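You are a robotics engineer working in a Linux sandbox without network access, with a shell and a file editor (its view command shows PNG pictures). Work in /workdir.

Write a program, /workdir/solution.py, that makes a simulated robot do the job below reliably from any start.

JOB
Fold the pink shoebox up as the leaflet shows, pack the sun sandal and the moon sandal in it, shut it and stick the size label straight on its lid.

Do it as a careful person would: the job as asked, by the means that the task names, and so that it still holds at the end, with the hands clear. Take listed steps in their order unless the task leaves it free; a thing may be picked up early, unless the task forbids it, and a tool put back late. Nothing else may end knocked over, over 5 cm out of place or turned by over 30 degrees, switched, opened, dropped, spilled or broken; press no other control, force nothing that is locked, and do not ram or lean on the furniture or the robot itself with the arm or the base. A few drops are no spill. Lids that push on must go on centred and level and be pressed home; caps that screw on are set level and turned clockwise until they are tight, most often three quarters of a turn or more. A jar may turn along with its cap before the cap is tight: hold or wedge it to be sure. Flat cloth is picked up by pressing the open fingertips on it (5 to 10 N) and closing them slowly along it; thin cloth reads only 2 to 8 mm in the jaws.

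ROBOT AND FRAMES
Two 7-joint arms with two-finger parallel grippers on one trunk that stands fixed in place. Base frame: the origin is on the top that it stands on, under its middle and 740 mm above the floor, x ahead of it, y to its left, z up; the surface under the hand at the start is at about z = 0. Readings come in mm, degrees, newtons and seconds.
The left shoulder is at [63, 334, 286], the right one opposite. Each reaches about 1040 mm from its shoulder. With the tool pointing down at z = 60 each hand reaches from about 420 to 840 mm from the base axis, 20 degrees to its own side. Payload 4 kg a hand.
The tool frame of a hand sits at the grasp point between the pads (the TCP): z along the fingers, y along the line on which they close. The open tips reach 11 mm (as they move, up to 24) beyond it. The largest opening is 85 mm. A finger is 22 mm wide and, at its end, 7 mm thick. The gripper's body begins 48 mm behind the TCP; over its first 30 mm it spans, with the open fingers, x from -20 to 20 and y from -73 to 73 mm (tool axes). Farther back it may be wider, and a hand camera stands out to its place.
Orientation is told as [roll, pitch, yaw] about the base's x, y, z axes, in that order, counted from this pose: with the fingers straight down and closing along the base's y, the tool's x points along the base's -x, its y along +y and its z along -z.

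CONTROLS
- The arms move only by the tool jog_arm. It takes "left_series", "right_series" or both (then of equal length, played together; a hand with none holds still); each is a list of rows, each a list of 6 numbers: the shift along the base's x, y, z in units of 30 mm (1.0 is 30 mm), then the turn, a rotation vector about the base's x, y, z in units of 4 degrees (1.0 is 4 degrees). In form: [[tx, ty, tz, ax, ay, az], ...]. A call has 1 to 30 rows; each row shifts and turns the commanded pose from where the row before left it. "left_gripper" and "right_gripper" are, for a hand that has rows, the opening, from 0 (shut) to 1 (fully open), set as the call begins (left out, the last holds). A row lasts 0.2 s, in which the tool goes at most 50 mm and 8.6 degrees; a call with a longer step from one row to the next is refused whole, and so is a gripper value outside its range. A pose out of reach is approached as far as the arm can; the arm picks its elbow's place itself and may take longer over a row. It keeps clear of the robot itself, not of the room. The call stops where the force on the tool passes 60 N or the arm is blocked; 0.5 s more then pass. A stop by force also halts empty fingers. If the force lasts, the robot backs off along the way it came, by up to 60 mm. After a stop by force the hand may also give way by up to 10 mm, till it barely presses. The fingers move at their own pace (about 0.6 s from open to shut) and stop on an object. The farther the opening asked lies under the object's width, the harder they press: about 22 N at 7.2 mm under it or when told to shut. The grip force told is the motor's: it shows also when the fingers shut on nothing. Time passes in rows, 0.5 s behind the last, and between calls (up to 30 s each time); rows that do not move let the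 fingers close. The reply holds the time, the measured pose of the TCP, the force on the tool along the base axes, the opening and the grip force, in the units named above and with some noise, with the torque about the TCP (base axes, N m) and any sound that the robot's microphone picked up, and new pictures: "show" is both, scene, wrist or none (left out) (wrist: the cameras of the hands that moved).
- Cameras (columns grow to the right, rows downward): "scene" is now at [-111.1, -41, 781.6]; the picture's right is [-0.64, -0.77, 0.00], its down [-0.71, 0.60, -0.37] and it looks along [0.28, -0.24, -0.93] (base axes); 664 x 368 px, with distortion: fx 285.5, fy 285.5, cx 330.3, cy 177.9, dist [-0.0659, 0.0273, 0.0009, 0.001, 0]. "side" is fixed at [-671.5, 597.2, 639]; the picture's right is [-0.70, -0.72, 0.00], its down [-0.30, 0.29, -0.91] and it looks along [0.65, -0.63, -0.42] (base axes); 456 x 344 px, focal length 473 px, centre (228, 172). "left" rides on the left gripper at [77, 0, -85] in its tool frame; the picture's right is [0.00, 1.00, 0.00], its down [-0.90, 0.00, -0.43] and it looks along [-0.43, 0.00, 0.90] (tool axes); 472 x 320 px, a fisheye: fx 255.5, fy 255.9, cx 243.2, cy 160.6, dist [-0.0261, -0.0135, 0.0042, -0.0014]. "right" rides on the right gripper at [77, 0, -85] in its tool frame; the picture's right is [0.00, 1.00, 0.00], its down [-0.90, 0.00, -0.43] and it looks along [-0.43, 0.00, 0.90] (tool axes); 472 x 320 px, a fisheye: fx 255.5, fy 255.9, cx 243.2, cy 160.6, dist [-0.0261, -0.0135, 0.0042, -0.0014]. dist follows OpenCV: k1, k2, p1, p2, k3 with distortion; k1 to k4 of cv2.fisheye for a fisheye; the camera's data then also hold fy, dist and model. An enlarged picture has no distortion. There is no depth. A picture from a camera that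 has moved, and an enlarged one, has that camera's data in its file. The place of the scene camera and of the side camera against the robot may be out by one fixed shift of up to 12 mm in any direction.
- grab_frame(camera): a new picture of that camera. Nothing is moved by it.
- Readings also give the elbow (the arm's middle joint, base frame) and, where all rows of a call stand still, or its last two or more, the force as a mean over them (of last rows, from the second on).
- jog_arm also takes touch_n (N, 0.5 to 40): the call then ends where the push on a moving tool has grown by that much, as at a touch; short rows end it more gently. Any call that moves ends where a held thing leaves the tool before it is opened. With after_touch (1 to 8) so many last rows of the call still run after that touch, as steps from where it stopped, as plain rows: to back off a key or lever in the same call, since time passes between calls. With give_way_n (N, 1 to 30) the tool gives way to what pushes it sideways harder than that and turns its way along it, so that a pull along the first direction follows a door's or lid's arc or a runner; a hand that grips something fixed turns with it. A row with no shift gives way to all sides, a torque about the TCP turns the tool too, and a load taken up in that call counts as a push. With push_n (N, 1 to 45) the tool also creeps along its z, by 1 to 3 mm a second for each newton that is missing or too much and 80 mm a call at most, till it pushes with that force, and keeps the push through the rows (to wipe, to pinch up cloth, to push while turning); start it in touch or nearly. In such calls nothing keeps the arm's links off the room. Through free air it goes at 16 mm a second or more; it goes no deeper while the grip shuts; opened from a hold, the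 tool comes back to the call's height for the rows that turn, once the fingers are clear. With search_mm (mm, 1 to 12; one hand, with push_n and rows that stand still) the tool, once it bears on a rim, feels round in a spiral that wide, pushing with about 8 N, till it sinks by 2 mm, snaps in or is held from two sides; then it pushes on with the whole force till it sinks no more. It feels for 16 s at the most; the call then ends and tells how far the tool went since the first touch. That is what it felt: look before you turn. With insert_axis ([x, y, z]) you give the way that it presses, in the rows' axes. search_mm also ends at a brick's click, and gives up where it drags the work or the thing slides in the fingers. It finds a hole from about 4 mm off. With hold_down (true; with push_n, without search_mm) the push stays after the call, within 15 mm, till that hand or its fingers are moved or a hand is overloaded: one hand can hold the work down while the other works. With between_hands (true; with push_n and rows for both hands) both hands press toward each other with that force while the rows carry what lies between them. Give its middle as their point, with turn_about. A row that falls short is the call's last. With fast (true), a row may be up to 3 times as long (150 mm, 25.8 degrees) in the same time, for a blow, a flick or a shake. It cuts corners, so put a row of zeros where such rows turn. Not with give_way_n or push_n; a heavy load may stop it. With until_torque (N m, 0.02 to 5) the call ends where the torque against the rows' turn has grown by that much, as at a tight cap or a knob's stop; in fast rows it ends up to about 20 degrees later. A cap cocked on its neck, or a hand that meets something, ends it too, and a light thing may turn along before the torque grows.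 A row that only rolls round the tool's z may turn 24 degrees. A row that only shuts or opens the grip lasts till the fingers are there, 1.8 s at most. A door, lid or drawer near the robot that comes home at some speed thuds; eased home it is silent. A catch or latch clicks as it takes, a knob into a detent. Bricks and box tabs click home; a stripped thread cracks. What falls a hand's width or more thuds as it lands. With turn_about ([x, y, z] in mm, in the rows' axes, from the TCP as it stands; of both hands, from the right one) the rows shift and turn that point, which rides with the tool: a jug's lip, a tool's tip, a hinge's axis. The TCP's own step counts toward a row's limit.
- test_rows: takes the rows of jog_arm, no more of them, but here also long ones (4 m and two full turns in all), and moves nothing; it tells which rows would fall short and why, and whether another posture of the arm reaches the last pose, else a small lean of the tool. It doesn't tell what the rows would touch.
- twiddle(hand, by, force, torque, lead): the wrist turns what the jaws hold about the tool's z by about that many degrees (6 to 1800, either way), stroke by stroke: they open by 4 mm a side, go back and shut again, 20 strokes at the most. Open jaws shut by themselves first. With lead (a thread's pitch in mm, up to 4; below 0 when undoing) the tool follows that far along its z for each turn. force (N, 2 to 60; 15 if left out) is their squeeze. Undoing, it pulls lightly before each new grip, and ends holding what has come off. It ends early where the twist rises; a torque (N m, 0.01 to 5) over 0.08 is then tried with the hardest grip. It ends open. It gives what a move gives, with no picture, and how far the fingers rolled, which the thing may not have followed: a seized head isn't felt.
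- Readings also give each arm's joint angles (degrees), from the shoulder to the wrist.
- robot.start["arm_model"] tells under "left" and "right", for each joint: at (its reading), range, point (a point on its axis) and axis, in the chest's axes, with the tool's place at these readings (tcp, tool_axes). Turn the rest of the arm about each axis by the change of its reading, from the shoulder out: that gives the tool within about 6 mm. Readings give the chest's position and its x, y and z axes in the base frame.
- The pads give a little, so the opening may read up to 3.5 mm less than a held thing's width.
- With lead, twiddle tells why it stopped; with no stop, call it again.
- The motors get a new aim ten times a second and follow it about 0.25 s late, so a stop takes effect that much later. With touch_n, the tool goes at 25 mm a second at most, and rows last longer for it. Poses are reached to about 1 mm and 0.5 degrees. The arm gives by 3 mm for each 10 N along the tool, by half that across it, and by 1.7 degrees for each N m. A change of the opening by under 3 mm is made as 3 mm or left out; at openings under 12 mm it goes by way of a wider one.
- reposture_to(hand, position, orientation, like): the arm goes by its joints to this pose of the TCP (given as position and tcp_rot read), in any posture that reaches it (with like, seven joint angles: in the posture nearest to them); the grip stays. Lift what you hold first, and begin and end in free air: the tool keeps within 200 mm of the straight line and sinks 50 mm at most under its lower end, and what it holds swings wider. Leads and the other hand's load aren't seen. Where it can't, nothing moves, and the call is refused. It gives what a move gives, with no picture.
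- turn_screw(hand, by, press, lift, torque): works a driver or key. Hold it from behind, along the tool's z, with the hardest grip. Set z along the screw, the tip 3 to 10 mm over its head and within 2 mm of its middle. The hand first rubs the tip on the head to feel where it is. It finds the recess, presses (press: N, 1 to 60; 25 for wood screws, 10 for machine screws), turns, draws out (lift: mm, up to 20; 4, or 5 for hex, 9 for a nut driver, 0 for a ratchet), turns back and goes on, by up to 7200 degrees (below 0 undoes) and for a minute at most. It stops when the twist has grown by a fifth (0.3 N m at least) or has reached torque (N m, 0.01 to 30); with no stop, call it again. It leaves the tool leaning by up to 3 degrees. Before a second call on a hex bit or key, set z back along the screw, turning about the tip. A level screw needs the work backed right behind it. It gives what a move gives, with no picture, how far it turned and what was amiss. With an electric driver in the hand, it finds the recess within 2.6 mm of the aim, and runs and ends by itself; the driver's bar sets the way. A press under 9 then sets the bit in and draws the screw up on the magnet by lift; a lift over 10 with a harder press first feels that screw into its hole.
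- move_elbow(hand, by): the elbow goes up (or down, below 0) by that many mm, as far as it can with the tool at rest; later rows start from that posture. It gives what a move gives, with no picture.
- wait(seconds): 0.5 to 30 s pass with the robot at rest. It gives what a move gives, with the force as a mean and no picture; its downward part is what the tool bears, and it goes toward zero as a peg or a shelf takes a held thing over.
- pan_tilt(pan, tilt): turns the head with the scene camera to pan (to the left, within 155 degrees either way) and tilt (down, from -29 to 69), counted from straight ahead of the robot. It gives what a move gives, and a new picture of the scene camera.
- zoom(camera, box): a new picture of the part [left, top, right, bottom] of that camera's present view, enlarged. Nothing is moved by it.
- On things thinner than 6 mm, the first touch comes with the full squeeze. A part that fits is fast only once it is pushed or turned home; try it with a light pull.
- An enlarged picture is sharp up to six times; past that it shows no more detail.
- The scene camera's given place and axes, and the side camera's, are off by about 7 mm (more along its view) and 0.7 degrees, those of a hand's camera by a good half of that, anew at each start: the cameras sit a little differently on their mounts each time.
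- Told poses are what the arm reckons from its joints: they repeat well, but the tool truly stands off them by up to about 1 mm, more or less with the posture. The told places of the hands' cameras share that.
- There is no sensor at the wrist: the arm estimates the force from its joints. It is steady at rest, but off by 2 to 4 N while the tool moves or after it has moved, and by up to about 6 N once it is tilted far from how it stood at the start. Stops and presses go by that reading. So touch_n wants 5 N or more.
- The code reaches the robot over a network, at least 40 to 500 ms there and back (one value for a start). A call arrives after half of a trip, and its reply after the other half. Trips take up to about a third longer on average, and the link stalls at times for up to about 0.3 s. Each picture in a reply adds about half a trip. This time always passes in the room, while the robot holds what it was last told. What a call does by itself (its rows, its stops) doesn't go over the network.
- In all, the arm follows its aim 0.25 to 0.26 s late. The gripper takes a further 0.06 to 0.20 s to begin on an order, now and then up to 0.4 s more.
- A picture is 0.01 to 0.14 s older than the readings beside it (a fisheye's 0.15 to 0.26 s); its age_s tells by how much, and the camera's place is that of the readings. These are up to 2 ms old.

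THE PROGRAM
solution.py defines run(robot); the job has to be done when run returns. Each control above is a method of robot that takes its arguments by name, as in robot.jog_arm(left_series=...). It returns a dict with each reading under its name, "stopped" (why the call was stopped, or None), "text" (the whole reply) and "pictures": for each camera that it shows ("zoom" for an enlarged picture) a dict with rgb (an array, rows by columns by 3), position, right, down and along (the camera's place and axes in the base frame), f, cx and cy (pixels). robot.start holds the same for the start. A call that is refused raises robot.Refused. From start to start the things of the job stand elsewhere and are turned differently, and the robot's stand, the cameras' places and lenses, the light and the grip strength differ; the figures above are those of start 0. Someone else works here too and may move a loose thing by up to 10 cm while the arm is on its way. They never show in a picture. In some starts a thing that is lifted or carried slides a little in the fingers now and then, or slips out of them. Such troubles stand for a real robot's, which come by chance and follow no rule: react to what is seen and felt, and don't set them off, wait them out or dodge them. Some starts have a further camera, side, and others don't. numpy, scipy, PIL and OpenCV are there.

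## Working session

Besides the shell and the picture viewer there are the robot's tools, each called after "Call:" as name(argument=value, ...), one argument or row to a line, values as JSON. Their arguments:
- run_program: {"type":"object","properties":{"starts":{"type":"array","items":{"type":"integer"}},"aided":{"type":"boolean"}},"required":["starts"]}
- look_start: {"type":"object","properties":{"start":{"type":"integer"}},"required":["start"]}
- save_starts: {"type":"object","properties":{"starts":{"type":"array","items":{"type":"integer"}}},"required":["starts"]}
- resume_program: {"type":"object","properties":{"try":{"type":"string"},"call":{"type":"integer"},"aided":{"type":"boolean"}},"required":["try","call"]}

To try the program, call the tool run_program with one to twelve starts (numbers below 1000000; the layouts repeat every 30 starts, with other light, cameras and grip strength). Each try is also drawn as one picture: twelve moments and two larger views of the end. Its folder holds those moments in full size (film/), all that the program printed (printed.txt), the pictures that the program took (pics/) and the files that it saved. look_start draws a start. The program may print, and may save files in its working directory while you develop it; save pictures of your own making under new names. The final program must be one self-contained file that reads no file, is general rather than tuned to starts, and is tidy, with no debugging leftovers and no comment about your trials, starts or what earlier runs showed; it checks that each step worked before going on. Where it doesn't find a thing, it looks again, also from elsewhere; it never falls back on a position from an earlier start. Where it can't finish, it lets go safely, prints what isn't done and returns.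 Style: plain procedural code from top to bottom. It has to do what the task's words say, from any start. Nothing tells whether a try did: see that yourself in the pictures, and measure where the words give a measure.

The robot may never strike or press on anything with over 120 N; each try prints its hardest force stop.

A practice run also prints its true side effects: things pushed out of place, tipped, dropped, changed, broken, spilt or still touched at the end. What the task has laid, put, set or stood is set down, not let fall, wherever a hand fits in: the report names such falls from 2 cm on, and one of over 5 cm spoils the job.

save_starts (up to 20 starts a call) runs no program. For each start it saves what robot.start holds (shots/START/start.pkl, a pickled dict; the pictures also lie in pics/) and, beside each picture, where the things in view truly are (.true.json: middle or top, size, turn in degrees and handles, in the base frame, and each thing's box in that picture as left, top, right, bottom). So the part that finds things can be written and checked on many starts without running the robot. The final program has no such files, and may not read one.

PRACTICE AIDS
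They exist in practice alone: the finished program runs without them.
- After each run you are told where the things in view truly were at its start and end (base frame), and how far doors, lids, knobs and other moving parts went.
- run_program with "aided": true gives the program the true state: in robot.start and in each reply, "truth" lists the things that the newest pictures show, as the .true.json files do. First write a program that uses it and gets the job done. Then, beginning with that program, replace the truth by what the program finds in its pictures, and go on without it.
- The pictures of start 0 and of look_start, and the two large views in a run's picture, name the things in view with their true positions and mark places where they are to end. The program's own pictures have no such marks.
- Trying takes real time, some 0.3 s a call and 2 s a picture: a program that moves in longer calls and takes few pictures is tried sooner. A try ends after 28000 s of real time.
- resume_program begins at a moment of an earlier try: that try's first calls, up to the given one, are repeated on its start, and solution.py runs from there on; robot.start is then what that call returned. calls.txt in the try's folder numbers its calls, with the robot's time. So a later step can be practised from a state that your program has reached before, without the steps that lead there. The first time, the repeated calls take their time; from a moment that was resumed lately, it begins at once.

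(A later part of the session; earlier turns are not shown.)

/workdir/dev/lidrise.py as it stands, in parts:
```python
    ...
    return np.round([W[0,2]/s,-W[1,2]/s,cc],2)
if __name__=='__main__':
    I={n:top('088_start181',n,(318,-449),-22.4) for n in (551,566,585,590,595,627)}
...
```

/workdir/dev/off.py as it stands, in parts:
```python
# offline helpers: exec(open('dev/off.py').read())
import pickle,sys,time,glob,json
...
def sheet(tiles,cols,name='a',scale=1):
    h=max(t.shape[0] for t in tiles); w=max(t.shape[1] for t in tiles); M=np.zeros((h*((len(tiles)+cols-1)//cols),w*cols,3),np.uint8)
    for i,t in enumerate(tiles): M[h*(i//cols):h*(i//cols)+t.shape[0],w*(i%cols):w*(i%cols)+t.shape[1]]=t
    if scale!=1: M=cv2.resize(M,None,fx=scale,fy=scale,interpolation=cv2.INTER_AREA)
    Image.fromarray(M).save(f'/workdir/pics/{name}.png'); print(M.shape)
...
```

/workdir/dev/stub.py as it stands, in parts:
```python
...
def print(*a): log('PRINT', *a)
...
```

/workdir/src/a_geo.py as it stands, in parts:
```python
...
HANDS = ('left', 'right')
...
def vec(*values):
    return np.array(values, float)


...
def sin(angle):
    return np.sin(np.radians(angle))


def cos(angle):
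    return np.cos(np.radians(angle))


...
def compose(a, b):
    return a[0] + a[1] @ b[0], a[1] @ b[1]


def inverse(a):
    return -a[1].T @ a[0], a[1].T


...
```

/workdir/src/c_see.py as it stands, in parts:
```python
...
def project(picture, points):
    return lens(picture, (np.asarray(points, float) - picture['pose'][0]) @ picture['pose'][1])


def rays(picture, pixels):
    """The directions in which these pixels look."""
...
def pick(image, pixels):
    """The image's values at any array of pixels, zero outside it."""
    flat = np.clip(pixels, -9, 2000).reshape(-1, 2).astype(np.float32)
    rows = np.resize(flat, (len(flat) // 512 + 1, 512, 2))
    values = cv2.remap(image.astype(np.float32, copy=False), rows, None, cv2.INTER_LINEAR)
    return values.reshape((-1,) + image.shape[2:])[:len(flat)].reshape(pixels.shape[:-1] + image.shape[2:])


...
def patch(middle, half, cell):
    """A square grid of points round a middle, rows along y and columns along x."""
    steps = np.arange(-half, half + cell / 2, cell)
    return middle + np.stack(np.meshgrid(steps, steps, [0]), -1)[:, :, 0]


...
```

View /workdir/pics/c.png

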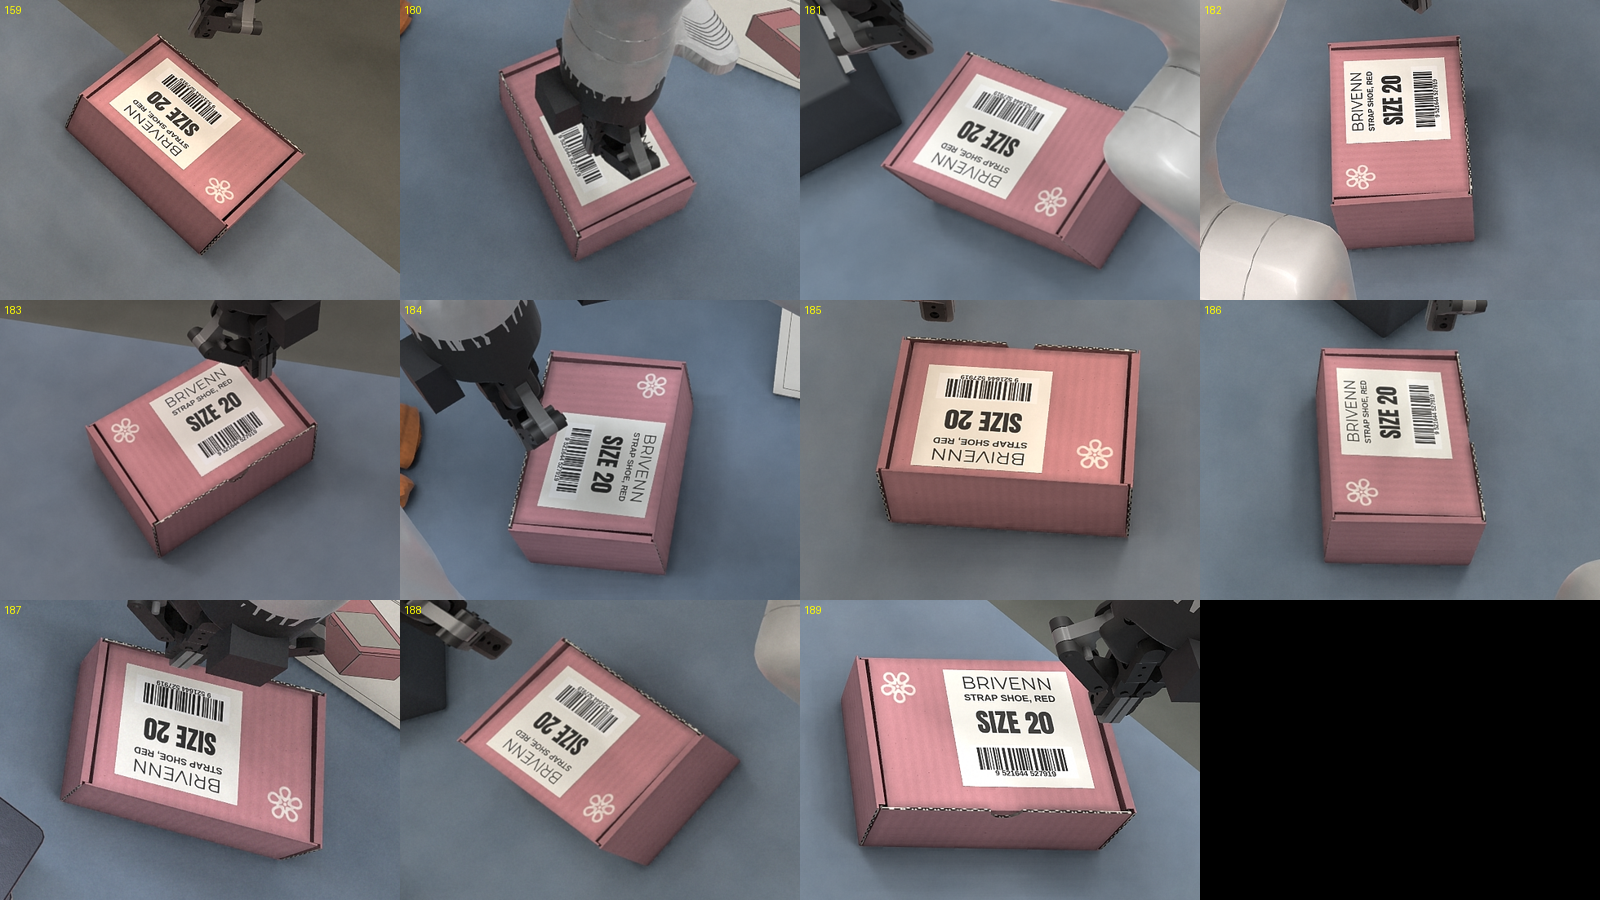

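```bash
cd /workdir; sed -n 1,135p src/c_see.py; grep -n "def find_label" -A32 src/c_see.py; grep -n "def seek" -A28 src/c_look.py;  grep -n "def strayed" -A4 src/*.py
```

```text
# ---------------------------------------------------------------- pictures

MAST_BALLS = np.array([(0, 0, 25, 62), (40, 0, 95, 45), (-20, 0, 95, 45), (-80, 0, 95, 45)]
                      + [(-5 - 0.21 * z, 0, 100 + z, 32) for z in range(30, 640, 30)], float)


def lens(picture, local):
    """Pixels of points that are given along the camera's right, down and line of sight."""
    x, y, z = np.moveaxis(local, -1, 0)
    radius, k = np.hypot(x, y) + 1e-9, picture.get('dist')
    angle = np.arctan2(radius, z)
    if picture.get('model') == 'fisheye':
        near = np.minimum(angle, 1.3) ** 2
        scale = angle * (1 + near * (k[0] + near * (k[1] + near * (k[2] + near * k[3])))) / radius
        x, y = x * scale, y * scale
    else:
        scale = np.tan(np.minimum(angle, 1.1)) / radius
        x, y = x * scale, y * scale
        if k is not None:
            r2 = x * x + y * y
            scale = 1 + r2 * (k[0] + r2 * (k[1] + r2 * k[4]))
            x, y = (x * scale + 2 * k[2] * x * y + k[3] * (r2 + 2 * x * x),
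                    y * scale + k[2] * (r2 + 2 * y * y) + 2 * k[3] * x * y)
    return np.stack([picture['f'] * x + picture['cx'], picture.get('fy', picture['f']) * y + picture['cy']], -1)


def project(picture, points):
    return lens(picture, (np.asarray(points, float) - picture['pose'][0]) @ picture['pose'][1])


def rays(picture, pixels):
    """The directions in which these pixels look."""
    matrix = np.array([(picture['f'], 0, picture['cx']), (0, picture.get('fy', picture['f']), picture['cy']), (0, 0, 1)])
    flat = np.asarray(pixels, float).reshape(-1, 1, 2)
    undistort = cv2.fisheye.undistortPoints if picture.get('model') == 'fisheye' else cv2.undistortPoints
    flat = undistort(flat, matrix, np.array(picture.get('dist', [0] * 4), float))[:, 0]
    local = at_height(flat, 1)
    return ((local / np.linalg.norm(local, axis=1)[:, None]) @ picture['pose'][1].T).reshape(np.shape(pixels)[:-1] + (3,))


def pick(image, pixels):
    """The image's values at any array of pixels, zero outside it."""
    flat = np.clip(pixels, -9, 2000).reshape(-1, 2).astype(np.float32)
    rows = np.resize(flat, (len(flat) // 512 + 1, 512, 2))
    values = cv2.remap(image.astype(np.float32, copy=False), rows, None, cv2.INTER_LINEAR)
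    return values.reshape((-1,) + image.shape[2:])[:len(flat)].reshape(pixels.shape[:-1] + image.shape[2:])


def hidden_parts(picture):
    """Which pixels look past the robot itself, and which look toward the leaflet."""
    height, width = picture['rgb'].shape[:2]
    sights = rays(picture, np.stack(np.meshgrid(np.arange(1.5, width, 4), np.arange(1.5, height, 4)), -1))
    balls = [arm_balls(hand, reading(hand, 'joint angles'), float(reading(hand, 'opening'))) for hand in HANDS]
    centres = np.vstack([centres for centres, _ in balls] + [MAST_BALLS[:, :3]]) - picture['pose'][0]
    radii = np.concatenate([1.2 * radii + 2 for _, radii in balls] + [MAST_BALLS[:, 3]])
    squares = np.sum(centres ** 2, 1) - radii ** 2
    clear = np.all(sights @ centres[squares > 0].T < np.sqrt(squares[squares > 0]), -1)
    clear &= sights @ picture['pose'][1][:, 2] > 0.55
    printed = np.zeros_like(clear)
    for face in WORLD['poster']:
        corners = face - picture['pose'][0]
        printed |= np.abs(np.sign(sights @ np.cross(corners, np.roll(corners, -1, 0)).T).sum(-1)) == 4
    return [cv2.resize(np.float32(mask), (width, height)) > 0.9 for mask in (clear, printed)]


def along_edges(corners, count):
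    """Points at even steps along each edge of a polygon."""
    shares = np.arange(count)[:, None] / count
    return (corners[:, None] + shares * (np.roll(corners, -1, 0) - corners)[:, None]).reshape(-1, corners.shape[1])


def developed(picture, camera):
    """A picture with its camera's pose and what its pixels show by their colour."""
    axes = np.c_[picture['right'], picture['down'], picture['along']]
    picture = {**picture, 'camera': camera, 'told': (np.array(picture['position'], float), axes)}
    picture['pose'] = mounted(picture, WORLD['mounts'][camera])
    smooth = cv2.GaussianBlur(picture['rgb'].astype(np.float32), (0, 0), 0.7) + 4
    red, blue = np.log(smooth[..., 0] / smooth[..., 1]), np.log(smooth[..., 2] / smooth[..., 1])
    light, (clear, printed) = smooth.mean(-1), hidden_parts(picture)
    cool = cv2.GaussianBlur(blue - red, (0, 0), 1)
    bluish = clear & (cool > 0.08) & (light > 60) & (blue > 0)
    if camera not in WORLD['tints'] and bluish.mean() > 0.08:
        WORLD['tints'][camera] = np.median(red[bluish]) + 0.1, np.median(blue[bluish]) - 0.09
    tint = WORLD['tints'].get(camera, (0, 0))
    red, blue, cool = red - tint[0], blue - tint[1], cool + tint[0] - tint[1]
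    table = clear & (cool > 0.11) & (blue > 0.03) & (light > 45)
    usual = np.median(light[table]) if table.mean() > 0.02 else 125
    plain = clear & ~printed
    grey = plain & (np.abs(red) < 0.15) & (np.abs(blue) < 0.15)
    picture.update(clear=clear, printed=printed, light=light, rosy=np.clip(red, -0.1, 0.4), shade=np.log(light),
                   table=table & (light > 0.7 * usual) & (light < 1.45 * usual),
                   pink=(red > np.interp(smooth[..., 0], (240, 256), (0.15, 0.07)))
                   & (red < 0.6) & (blue > -0.09) & (light > 45),
                   red=plain & (red > 0.56) & (blue > -0.22) & (light > 25),
                   yellow=clear & (red < 0.45) & (blue < -0.25 - red),
                   tan=plain & (red > 0) & (red < 0.25) & (blue < -0.15) & (light > 60),
                   white=grey & (light > 1.3 * usual), dark=grey & (light < 0.82 * usual))
    mark_card(picture, red, (cool > 0.13) & (blue > 0.035) & (light > 50))
    return picture


def mark_card(picture, red, blue):
    """Note how much each pixel speaks for or against card, and where an edge of the card would show."""
    pink, clear = picture['pink'], picture['clear']
    usual = np.median(picture['light'][pink & clear]) if (pink & clear).any() else 200
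    pink = np.uint8(pink & (clear | (red > 0.22) & (picture['light'] > 0.5 * usual)))
    labels, _ = ndimage.label(cv2.morphologyEx(pink, cv2.MORPH_OPEN, np.ones((3, 3))))
    real = np.bincount(labels.ravel(), ~picture['printed'].ravel()) > 0.3 * np.bincount(labels.ravel()) + 30
    pink = real[labels] & (labels > 0)
    sandal = cv2.dilate(np.uint8(picture['red'] & (red > 0.65) | picture['yellow']), np.ones((7, 7)))
    unknown = cv2.morphologyEx(np.uint8(~pink & ~blue & (~clear | picture['pink'])), cv2.MORPH_OPEN, np.ones((5, 5))) | sandal
    picture['card'] = np.float32(np.where(unknown, 0, np.where(pink, 1, np.where(blue, -1, -0.4))))
    picture['sharp'] = np.float32(cv2.dilate(unknown, np.ones((7, 7)), borderType=cv2.BORDER_CONSTANT, borderValue=1) == 0)


def mounted(picture, mount):
    """The camera's pose if it sits on its mount by this shift and turn off the told one."""
    return compose(picture['told'], (mount[:3], Rotation.from_rotvec(np.radians(mount[3:])).as_matrix()))


# ---------------------------------------------------------------- the room

def patch(middle, half, cell):
    """A square grid of points round a middle, rows along y and columns along x."""
    steps = np.arange(-half, half + cell / 2, cell)
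    return middle + np.stack(np.meshgrid(steps, steps, [0]), -1)[:, :, 0]


CELL = 5.0
GRID = patch(vec(150, 0, 0), 1350, CELL)
SANDALS = ('sun sandal', 'moon sandal')
SANDAL = np.array([(s * x, s * y) for s in (1, -1) for x, y in
                   ((63, 6), (55, 16), (30, 22), (-30, 22), (-55, 16), (-63, 6))], float)
LABEL, FEEDER_TOP = rectangle(-46, 46, -46, 46), 75.5

275:def find_label(pictures, grid=GRID):
276-    """The label on its feeder: a white square with the feeder's dark top behind it."""
277-    white, dark, blue = chart(pictures, ('white', 'dark', 'table'), grid + FEEDER_TOP * Z)
278-    white, dark = np.where(distance_to(WORLD['table'], grid) < 0, [white, dark], 0)
279-    parts = [([LABEL], 2 * white - blue), ([1.5 * LABEL], -white), ([rectangle(-58, 58, 48, 94)], dark - blue)]
280-    pose, _ = best_match(grid, parts, range(0, 360, 10))
281-    pose, _ = best_match(grid, parts, yaw_of(pose) + np.arange(-6, 7, 2))
282-    return trued(pictures[-1], shifted(pose, FEEDER_TOP * Z)) if white[covered([LABEL], pose, grid)].mean() > 0.25 else None
283-
284-
285-def find_sheet(picture, frame):
286-    """The label where it lies within a little of a pose, in that pose's plane, or None."""
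287-    grid = patch(np.zeros(3), 85, 1)
288-    light, rosy = (pick(picture[name], project(picture, place(frame, grid))) for name in ('light', 'rosy'))
289-    within = covered([LABEL], ORIGIN, grid)
290-    paper = np.percentile(light[within], 85)
291-    tinge = min(0.1, np.median(rosy[within & (light >= paper)]))
292-    white = cv2.morphologyEx(np.float32((light > 0.85 * paper) & (rosy < tinge + 0.07)), cv2.MORPH_CLOSE, np.ones((17, 17)))
293-    parts = [([LABEL], 2 * white), ([1.15 * LABEL], -white)]
294-    pose, _ = best_match(grid, parts, range(-30, 31, 3))
295-    pose, area = best_match(grid, parts, yaw_of(pose) + np.arange(-2, 2.1, 0.5))
296-    ink = np.mean(light[covered([0.85 * LABEL], pose, grid)] < 0.7 * paper)
297-    return compose(frame, pose) if area > 4800 and ink > 0.08 else None
124:def seek(name):
125-    """Find a thing again, from above its last place or anywhere."""
126-    last = WORLD['things'][name][0]
127-    pictures = look_over(last, 230)
128-    pose = pictures and find(name, pictures, patch(last * (1, 1, 0), 170, 2))
129-    if not pose or np.linalg.norm(pose[0] - last) > 40:
130-        pose = search(name, pictures + [head_picture(pan, 62) for pan in (-90, 0, 90)])
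131-    note_thing(name, pose)
132-
133-
134-def survey():
135-    """Map the room, find the things of the job and set the hands' cameras true on the flat blank."""
136-    pictures = [head_picture(pan, 62) for pan in (0, -55, -110, 55, 110)]
137-    pictures += [hand_picture(hand) for hand in HANDS]
138-    map_room(pictures)
139-    WORLD['box'] = search('shoebox', pictures)
140-    views = pictures[-1:]
141-    for hand in 2 * HANDS:
142-        used = [view for view in views if view['camera'] == hand]
143-        if len(used) < 2:
144-            views += look_over(place(WORLD['box'], 90 * Y), 340, (hand,), used)
145-    pictures += views[1:]
146-    fit_blank(views)
147-    for name in ('size label',) + SANDALS:
148-        note_thing(name, search(name, pictures))
149-    pictures += [head_picture(pan, 69) for pan in (90, 0, -90)]
150-    tried = []
151-    for _ in range(4):
152-        map_room(pictures)
src/a_geo.py:93:def strayed(a, b, outline):
src/a_geo.py-94-    """How far the corners of an outline in one pose are, at the most, from where they are in another."""
src/a_geo.py-95-    return np.linalg.norm(place(a, at_height(outline, 0)) - place(b, at_height(outline, 0)), axis=1).max()
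src/a_geo.py-96-
src/a_geo.py-97-
```

```bash
cd /workdir; grep -n "def trued" -A26 src/c_*.py | cut -d- -f3-; cat > dev/labstat.py <<'E'
exec(open('dev/off.py').read())
def pics(run):
    return sorted((int(p.split('/')[-1].split('_')[0]),p.split('_')[-1][:-4]) for p in glob.glob(f'runs/{run}/pics/*.png'))
def load(run,n,cam):
    j=json.load(open(f'runs/{run}/pics/{n:03d}_{cam}.json')); j['rgb']=np.array(Image.open(f'runs/{run}/pics/{n:03d}_{cam}.png').convert('RGB'))
    j['pose']=(np.array(j['position']),np.c_[j['right'],j['down'],j['along']]); s=cv2.GaussianBlur(j['rgb'].astype('f4'),(0,0),.7)+4
    j['light']=s.mean(-1); j['rosy']=np.clip(np.log(s[...,0]/s[...,1]),-.1,.4); j['shade']=np.log(j['light']); j['camera']=cam; return j
def angle(img,mask):
    g=cv2.GaussianBlur(img,(0,0),2); gx,gy=cv2.Scharr(g,-1,1,0),cv2.Scharr(g,-1,0,1); z=((gx+1j*gy)[mask]); w=np.abs(z)**2; a=np.angle(z)
    m=np.angle((w*np.exp(4j*a)).sum())/4
    ys,xs=np.nonzero(mask); best=[]
    for d in np.arange(-6,6.01,.2):
        t=m+np.radians(d); zz=z*np.exp(-1j*t); u=xs*np.cos(t)+ys*np.sin(t)+2000; v=-xs*np.sin(t)+ys*np.cos(t)+2000
        best.append((sum((ndimage.gaussian_filter1d(np.bincount(np.int32(c*4),q),4)**2).sum() for c,q in ((u,zz.real),(v,zz.imag))),np.degrees(t)))
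    return max(best)[1]
def final_yaw(run):
    out=[]
    for n,cam in [p for p in pics(run) if p[1]=='zoom'][-3:]:
        p=load(run,n,cam); d=rays(p,np.array([[332,184.]]))[0]; c=p['pose'][0]+d*(68.6-p['pose'][0][2])/d[2]
        G=patch(c,130,.5); L,R=(pick(p[k],project(p,G)) for k in ('shade','rosy'))
        pink=cv2.morphologyEx(np.uint8(R>.17),cv2.MORPH_CLOSE,np.ones((11,11)))
        hull=np.zeros_like(pink); lab,_=ndimage.label(cv2.morphologyEx(pink,cv2.MORPH_OPEN,np.ones((9,9))))
        if lab.max()==0: continue
        big=lab==np.argmax(np.bincount(lab.ravel())[1:])+1
        cv2.fillConvexPoly(hull,cv2.convexHull(np.argwhere(big)[:,::-1].astype('i4')),1)
        inner=(hull>0)&(pink==0)
        if inner.sum()<100: continue
        white=inner&(L>np.percentile(L[inner],90)-.12); white=cv2.morphologyEx(cv2.morphologyEx(np.uint8(white),cv2.MORPH_CLOSE,np.ones((25,25))),cv2.MORPH_OPEN,np.ones((25,25)))
        if white.sum()<8000: continue
        white=cv2.dilate(white,np.ones((11,11)))>0
        box=(cv2.erode(np.uint8(big),np.ones((13,13)))>0)&~white
        out.append(round((angle(L,white)-angle(L,box)+45)%90-45,1))
    return out
CAM=(vec(77,0,-85),np.c_[(0,1,0),(-.902,0,-.431),(-.431,0,.902)])
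def watch(run):
    P=pics(run)
    for i in range(len(P)-5,3,-1):
        if [c for _,c in P[i-3:i]]==['left','right','zoom'] and P[i][1] in HANDS and P[i][0]==P[i-1][0]+1 and P[i+1][0]-P[i][0]>8 or (i+2<len(P) and [c for _,c in P[i-3:i]]==['left','right','zoom'] and P[i][1] in HANDS and P[i][0]==P[i-1][0]+1 and P[i+1]==(P[i][0]+1,'zoom') and P[i+2][0]-P[i][0]>9):
            w=load(run,*P[i]); h=load(run,*P[i-3+(P[i][1]=='left')]); return w,compose(h['pose'],inverse(CAM)),h,load(run,*P[i-1])
RUNS=[r.split('/')[-1] for k in ('081','082','088') for r in sorted(glob.glob(f'runs/{k}_*')) if r[-3:] not in ('129','138','168') and r[-12:]!='082_start159']
if __name__=='__main__':
  tiles=[]
  for run in RUNS:
    y=final_yaw(run); w=watch(run); print(run,y,w and w[0]['camera'],w and w[1][1][2])
    if w:
        q=project(w[0],w[1][0]).astype(int); im=np.pad(w[0]['rgb'],((200,200),(200,200),(0,0)))[q[1]+70:q[1]+330,q[0]+70:q[0]+330].copy(); cv2.putText(im,f'{run[9:]} {np.median(y):.1f}',(3,14),0,.5,(255,255,0)); tiles.append(im)
  sheet(tiles,6)
E
python3 dev/labstat.py 2>&1 | sed 's/np.float64//g'
```

```text
src/c_see.py:266:def trued(picture, pose):
    """The label's pose, turned to the direction that its edges and its print have in a picture."""
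    for _ in range(3):
        light = pick(picture['light'], project(picture, place(pose, patch(np.zeros(3), 56, 1))))
        slopes = ndimage.gaussian_filter(light, 2.5, (0, 1)) + 1j * ndimage.gaussian_filter(light, 2.5, (1, 0))
        pose = compose(pose, level_pose(0, 0, np.clip(np.angle(np.sum(slopes ** 4), True) / 4, -1.5, 1.5)))
    return pose


def find_label(pictures, grid=GRID):
    """The label on its feeder: a white square with the feeder's dark top behind it."""
    white, dark, blue = chart(pictures, ('white', 'dark', 'table'), grid + FEEDER_TOP * Z)
    white, dark = np.where(distance_to(WORLD['table'], grid) < 0, [white, dark], 0)
    parts = [([LABEL], 2 * white - blue), ([1.5 * LABEL], -white), ([rectangle(-58, 58, 48, 94)], dark - blue)]
    pose, _ = best_match(grid, parts, range(0, 360, 10))
    pose, _ = best_match(grid, parts, yaw_of(pose) + np.arange(-6, 7, 2))
    return trued(pictures[-1], shifted(pose, FEEDER_TOP * Z)) if white[covered([LABEL], pose, grid)].mean() > 0.25 else None


def find_sheet(picture, frame):
    """The label where it lies within a little of a pose, in that pose's plane, or None."""
    grid = patch(np.zeros(3), 85, 1)
    light, rosy = (pick(picture[name], project(picture, place(frame, grid))) for name in ('light', 'rosy'))
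    within = covered([LABEL], ORIGIN, grid)
    paper = np.percentile(light[within], 85)
    tinge = min(0.1, np.median(rosy[within & (light >= paper)]))
    white = cv2.morphologyEx(np.float32((light > 0.85 * paper) & (rosy < tinge + 0.07)), cv2.MORPH_CLOSE, np.ones((17, 17)))
081_start121 [(3.2), (1.3), (1.9)] left [ 0.1  0.8 -0.6]
081_start125 [(-0.3), (-0.6), (-0.5)] left [-0.3 -0.6 -0.7]
081_start130 [(1.5), (1.9), (1.8)] left [-0.1 -0.8 -0.6]
081_start132 [(-0.5), (-0.3), (-0.6)] left [-0.3 -0.8 -0.5]
081_start135 [(-0.8), (-0.9), (-0.8)] left [-0.  -0.6 -0.8]
081_start141 [(0.1), (-0.3), (0.1)] left [-0.1  0.8 -0.6]
081_start143 [(2.1), (2.2), (1.9)] left [ 0.  -0.6 -0.8]
081_start144 [(-2.7), (-2.8), (-2.7)] left [-0.1 -0.8 -0.6]
081_start146 [(1.4), (1.4), (1.6)] left [-0.1 -0.8 -0.6]
081_start147 [(-0.7), (-1.0), (-0.7)] left [-0.1  0.8 -0.6]
082_start150 [(-0.3), (0.1), (-0.5)] left [-0.1 -0.8 -0.6]
082_start152 [(-0.0), (0.2), (0.5)] left [ 0.3 -0.8 -0.5]
082_start154 [(-0.4), (-1.0), (-0.6)] right [ 0.5  0.8 -0.4]
082_start157 [(-0.4), (-0.0), (-0.4)] left [ 0.6  0.5 -0.6]
082_start164 [(-1.4), (-1.6), (-1.3)] right [-0.3 -0.8 -0.5]
082_start166 [(-1.0), (-0.5), (-0.5)] left [ 0.3  0.8 -0.5]
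082_start169 [(0.1), (0.0), (0.0)] right [ 0.1 -0.8 -0.6]
082_start172 [(-4.1), (-4.3), (-4.4)] left [ 0.3  0.5 -0.8]
088_start159 [(-0.2), (-0.1), (-0.3)] right [ 0.  -0.5 -0.9]
088_start180 [(-0.5), (-0.4), (3.6)] left [-0.1 -0.8 -0.6]
088_start181 [(0.2), (0.3), (0.3)] left [-0.1 -0.8 -0.6]
088_start182 [(0.9), (0.4), (0.7)] left [ 0.3 -0.5 -0.8]
088_start183 [(-0.2), (0.1), (-0.1)] right [ 0.1 -0.8 -0.6]
088_start184 [(-2.5), (-2.4), (-2.5)] right [ 0.5  0.8 -0.4]
088_start185 [(0.1), (0.3), (0.1)] left [-0.1  0.8 -0.6]
088_start186 [(0.0), (-0.4), (-0.1)] left [ 0.1  0.8 -0.6]
088_start187 [(-0.4), (0.1), (-0.1)] left [ 0.6  0.6 -0.5]
088_start188 [(1.0), (0.5), (0.9)] left [ 0.1  0.8 -0.6]
088_start189 [(-0.1), (-0.1), (-0.3)] right [ 0.  -0.6 -0.8]
(1300, 1560, 3)
```

View /workdir/pics/a.png

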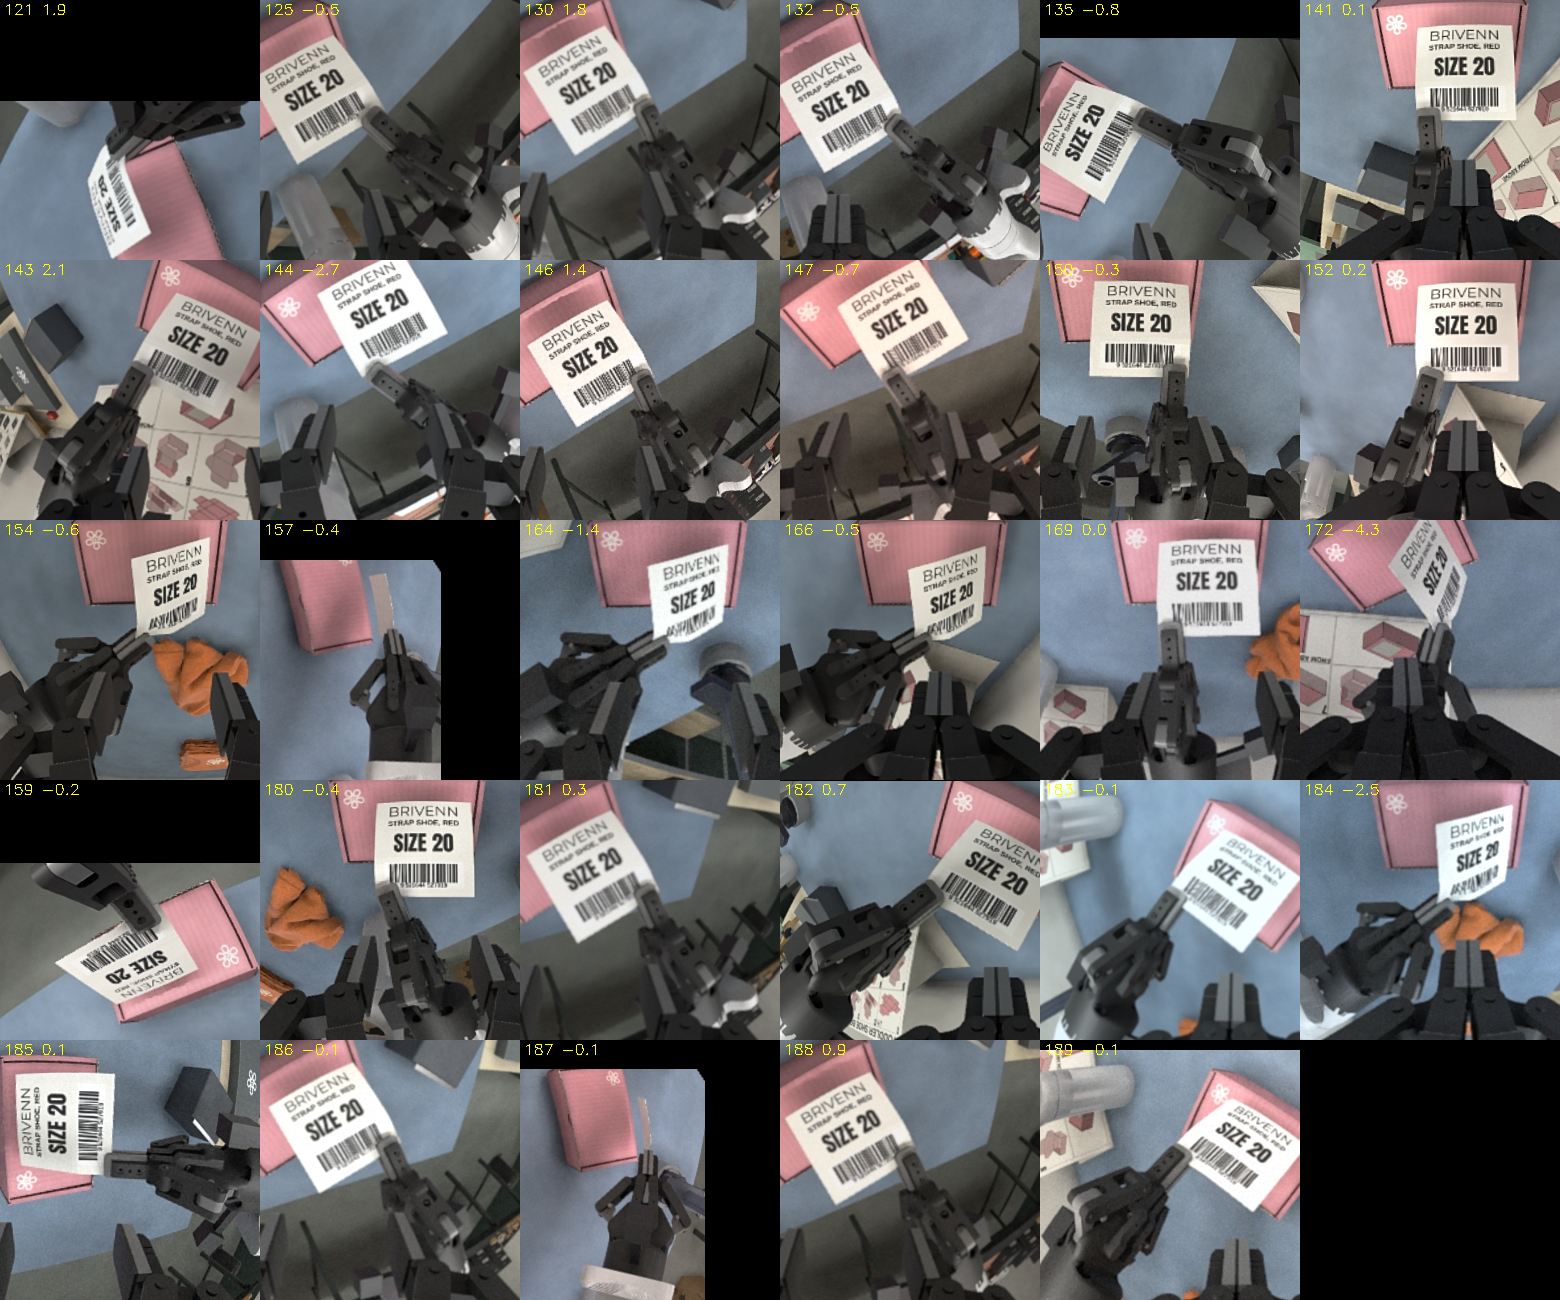

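View /workdir/runs/088_start183/film.png

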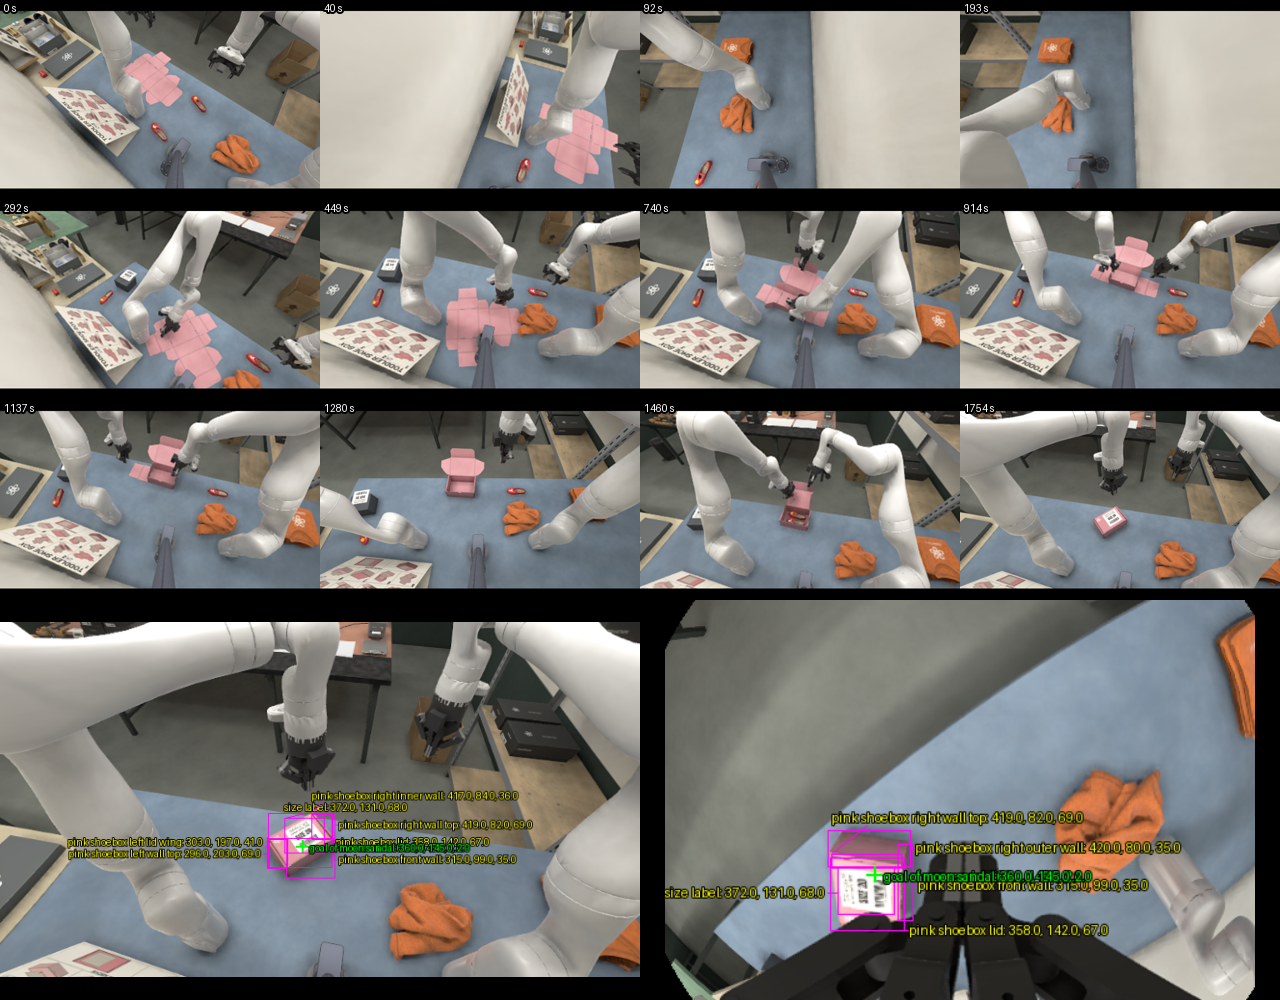

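```bash
cd /workdir; cmp solution.py runs/088_start180/solution.py && echo "identical to the tested file"; python3 -m py_compile solution.py && echo compiles; sed -n 1,22p solution.py; echo ...; grep -nE "open\(|pickle|truth|imwrite|\.save\(|TODO|debug|/workdir|^class |\btrial|start [0-9]|earlier run" solution.py; grep -n "print(" solution.py; python3 - <<'E'
import ast,re
s=open('solution.py').read(); t=ast.parse(s)
names=[n.name for n in t.body if isinstance(n,ast.FunctionDef)]
print('unused:',[n for n in names if n!='run' and len(re.findall(r'\b'+n+r'\b',s))<2],'duplicates:',{n for n in names if names.count(n)>1})
E
```

```text
identical to the tested file
compiles
"""Fold the pink shoebox, pack the two sandals, shut the lid and stick the size label on it.

Lengths are in mm and angles in degrees. A pose is a pair (position, axes as columns).
The box's own frame has u along the front wall, v toward the lid's hinge and z up.
"""
import itertools
from functools import partial

import cv2
import numpy as np
from scipy import ndimage, sparse
from scipy.spatial import KDTree
from scipy.spatial.transform import Rotation

# Everything that is known so far: the robot, its last readings and what has been seen.
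WORLD = {}

X, Y, Z = np.eye(3)
HANDS = ('left', 'right')
OTHER = {'left': 'right', 'right': 'left'}


...
974:    def cost(trial):
975:        return sum(misfit(trial, views)) + oddness(trial - start, spread)
990:                for trial in np.minimum([state + step * change, state - step * change], HIGHEST):
991:                    if (value := cost(trial)) < least:
992:                        least, state = value, trial
2026:def good_shifts(goal, trials, radius):
2036:    for pad, shifts in trials:
2050:    trials = [(pad, np.array([length * WORLD['box'][1] @ turn(Z, slant) @ inward
2052:    for pad, shift, end in good_shifts(goal, trials, PUSH_RADIUS):
2071:    poses, random, trials = panel_poses(WORLD['folds']), WORLD['random'], []
2078:        trials.append((pad, shifts / np.maximum(1, np.linalg.norm(shifts, axis=1) / random.uniform(120, 300, 150))[:, None]))
2079:    for pad, shift, end in good_shifts(goal, trials, DRAG_RADIUS):
2271:def lay_in_the_open(name):
2301:        lay_in_the_open(name)
2318:        lay_in_the_open(name)
2561:            print(f'Trying again: {trouble}.')
2597:        print(f'Stopped: {trouble}. Not done: {", ".join(steps)}.')
unused: [] duplicates: set()
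```

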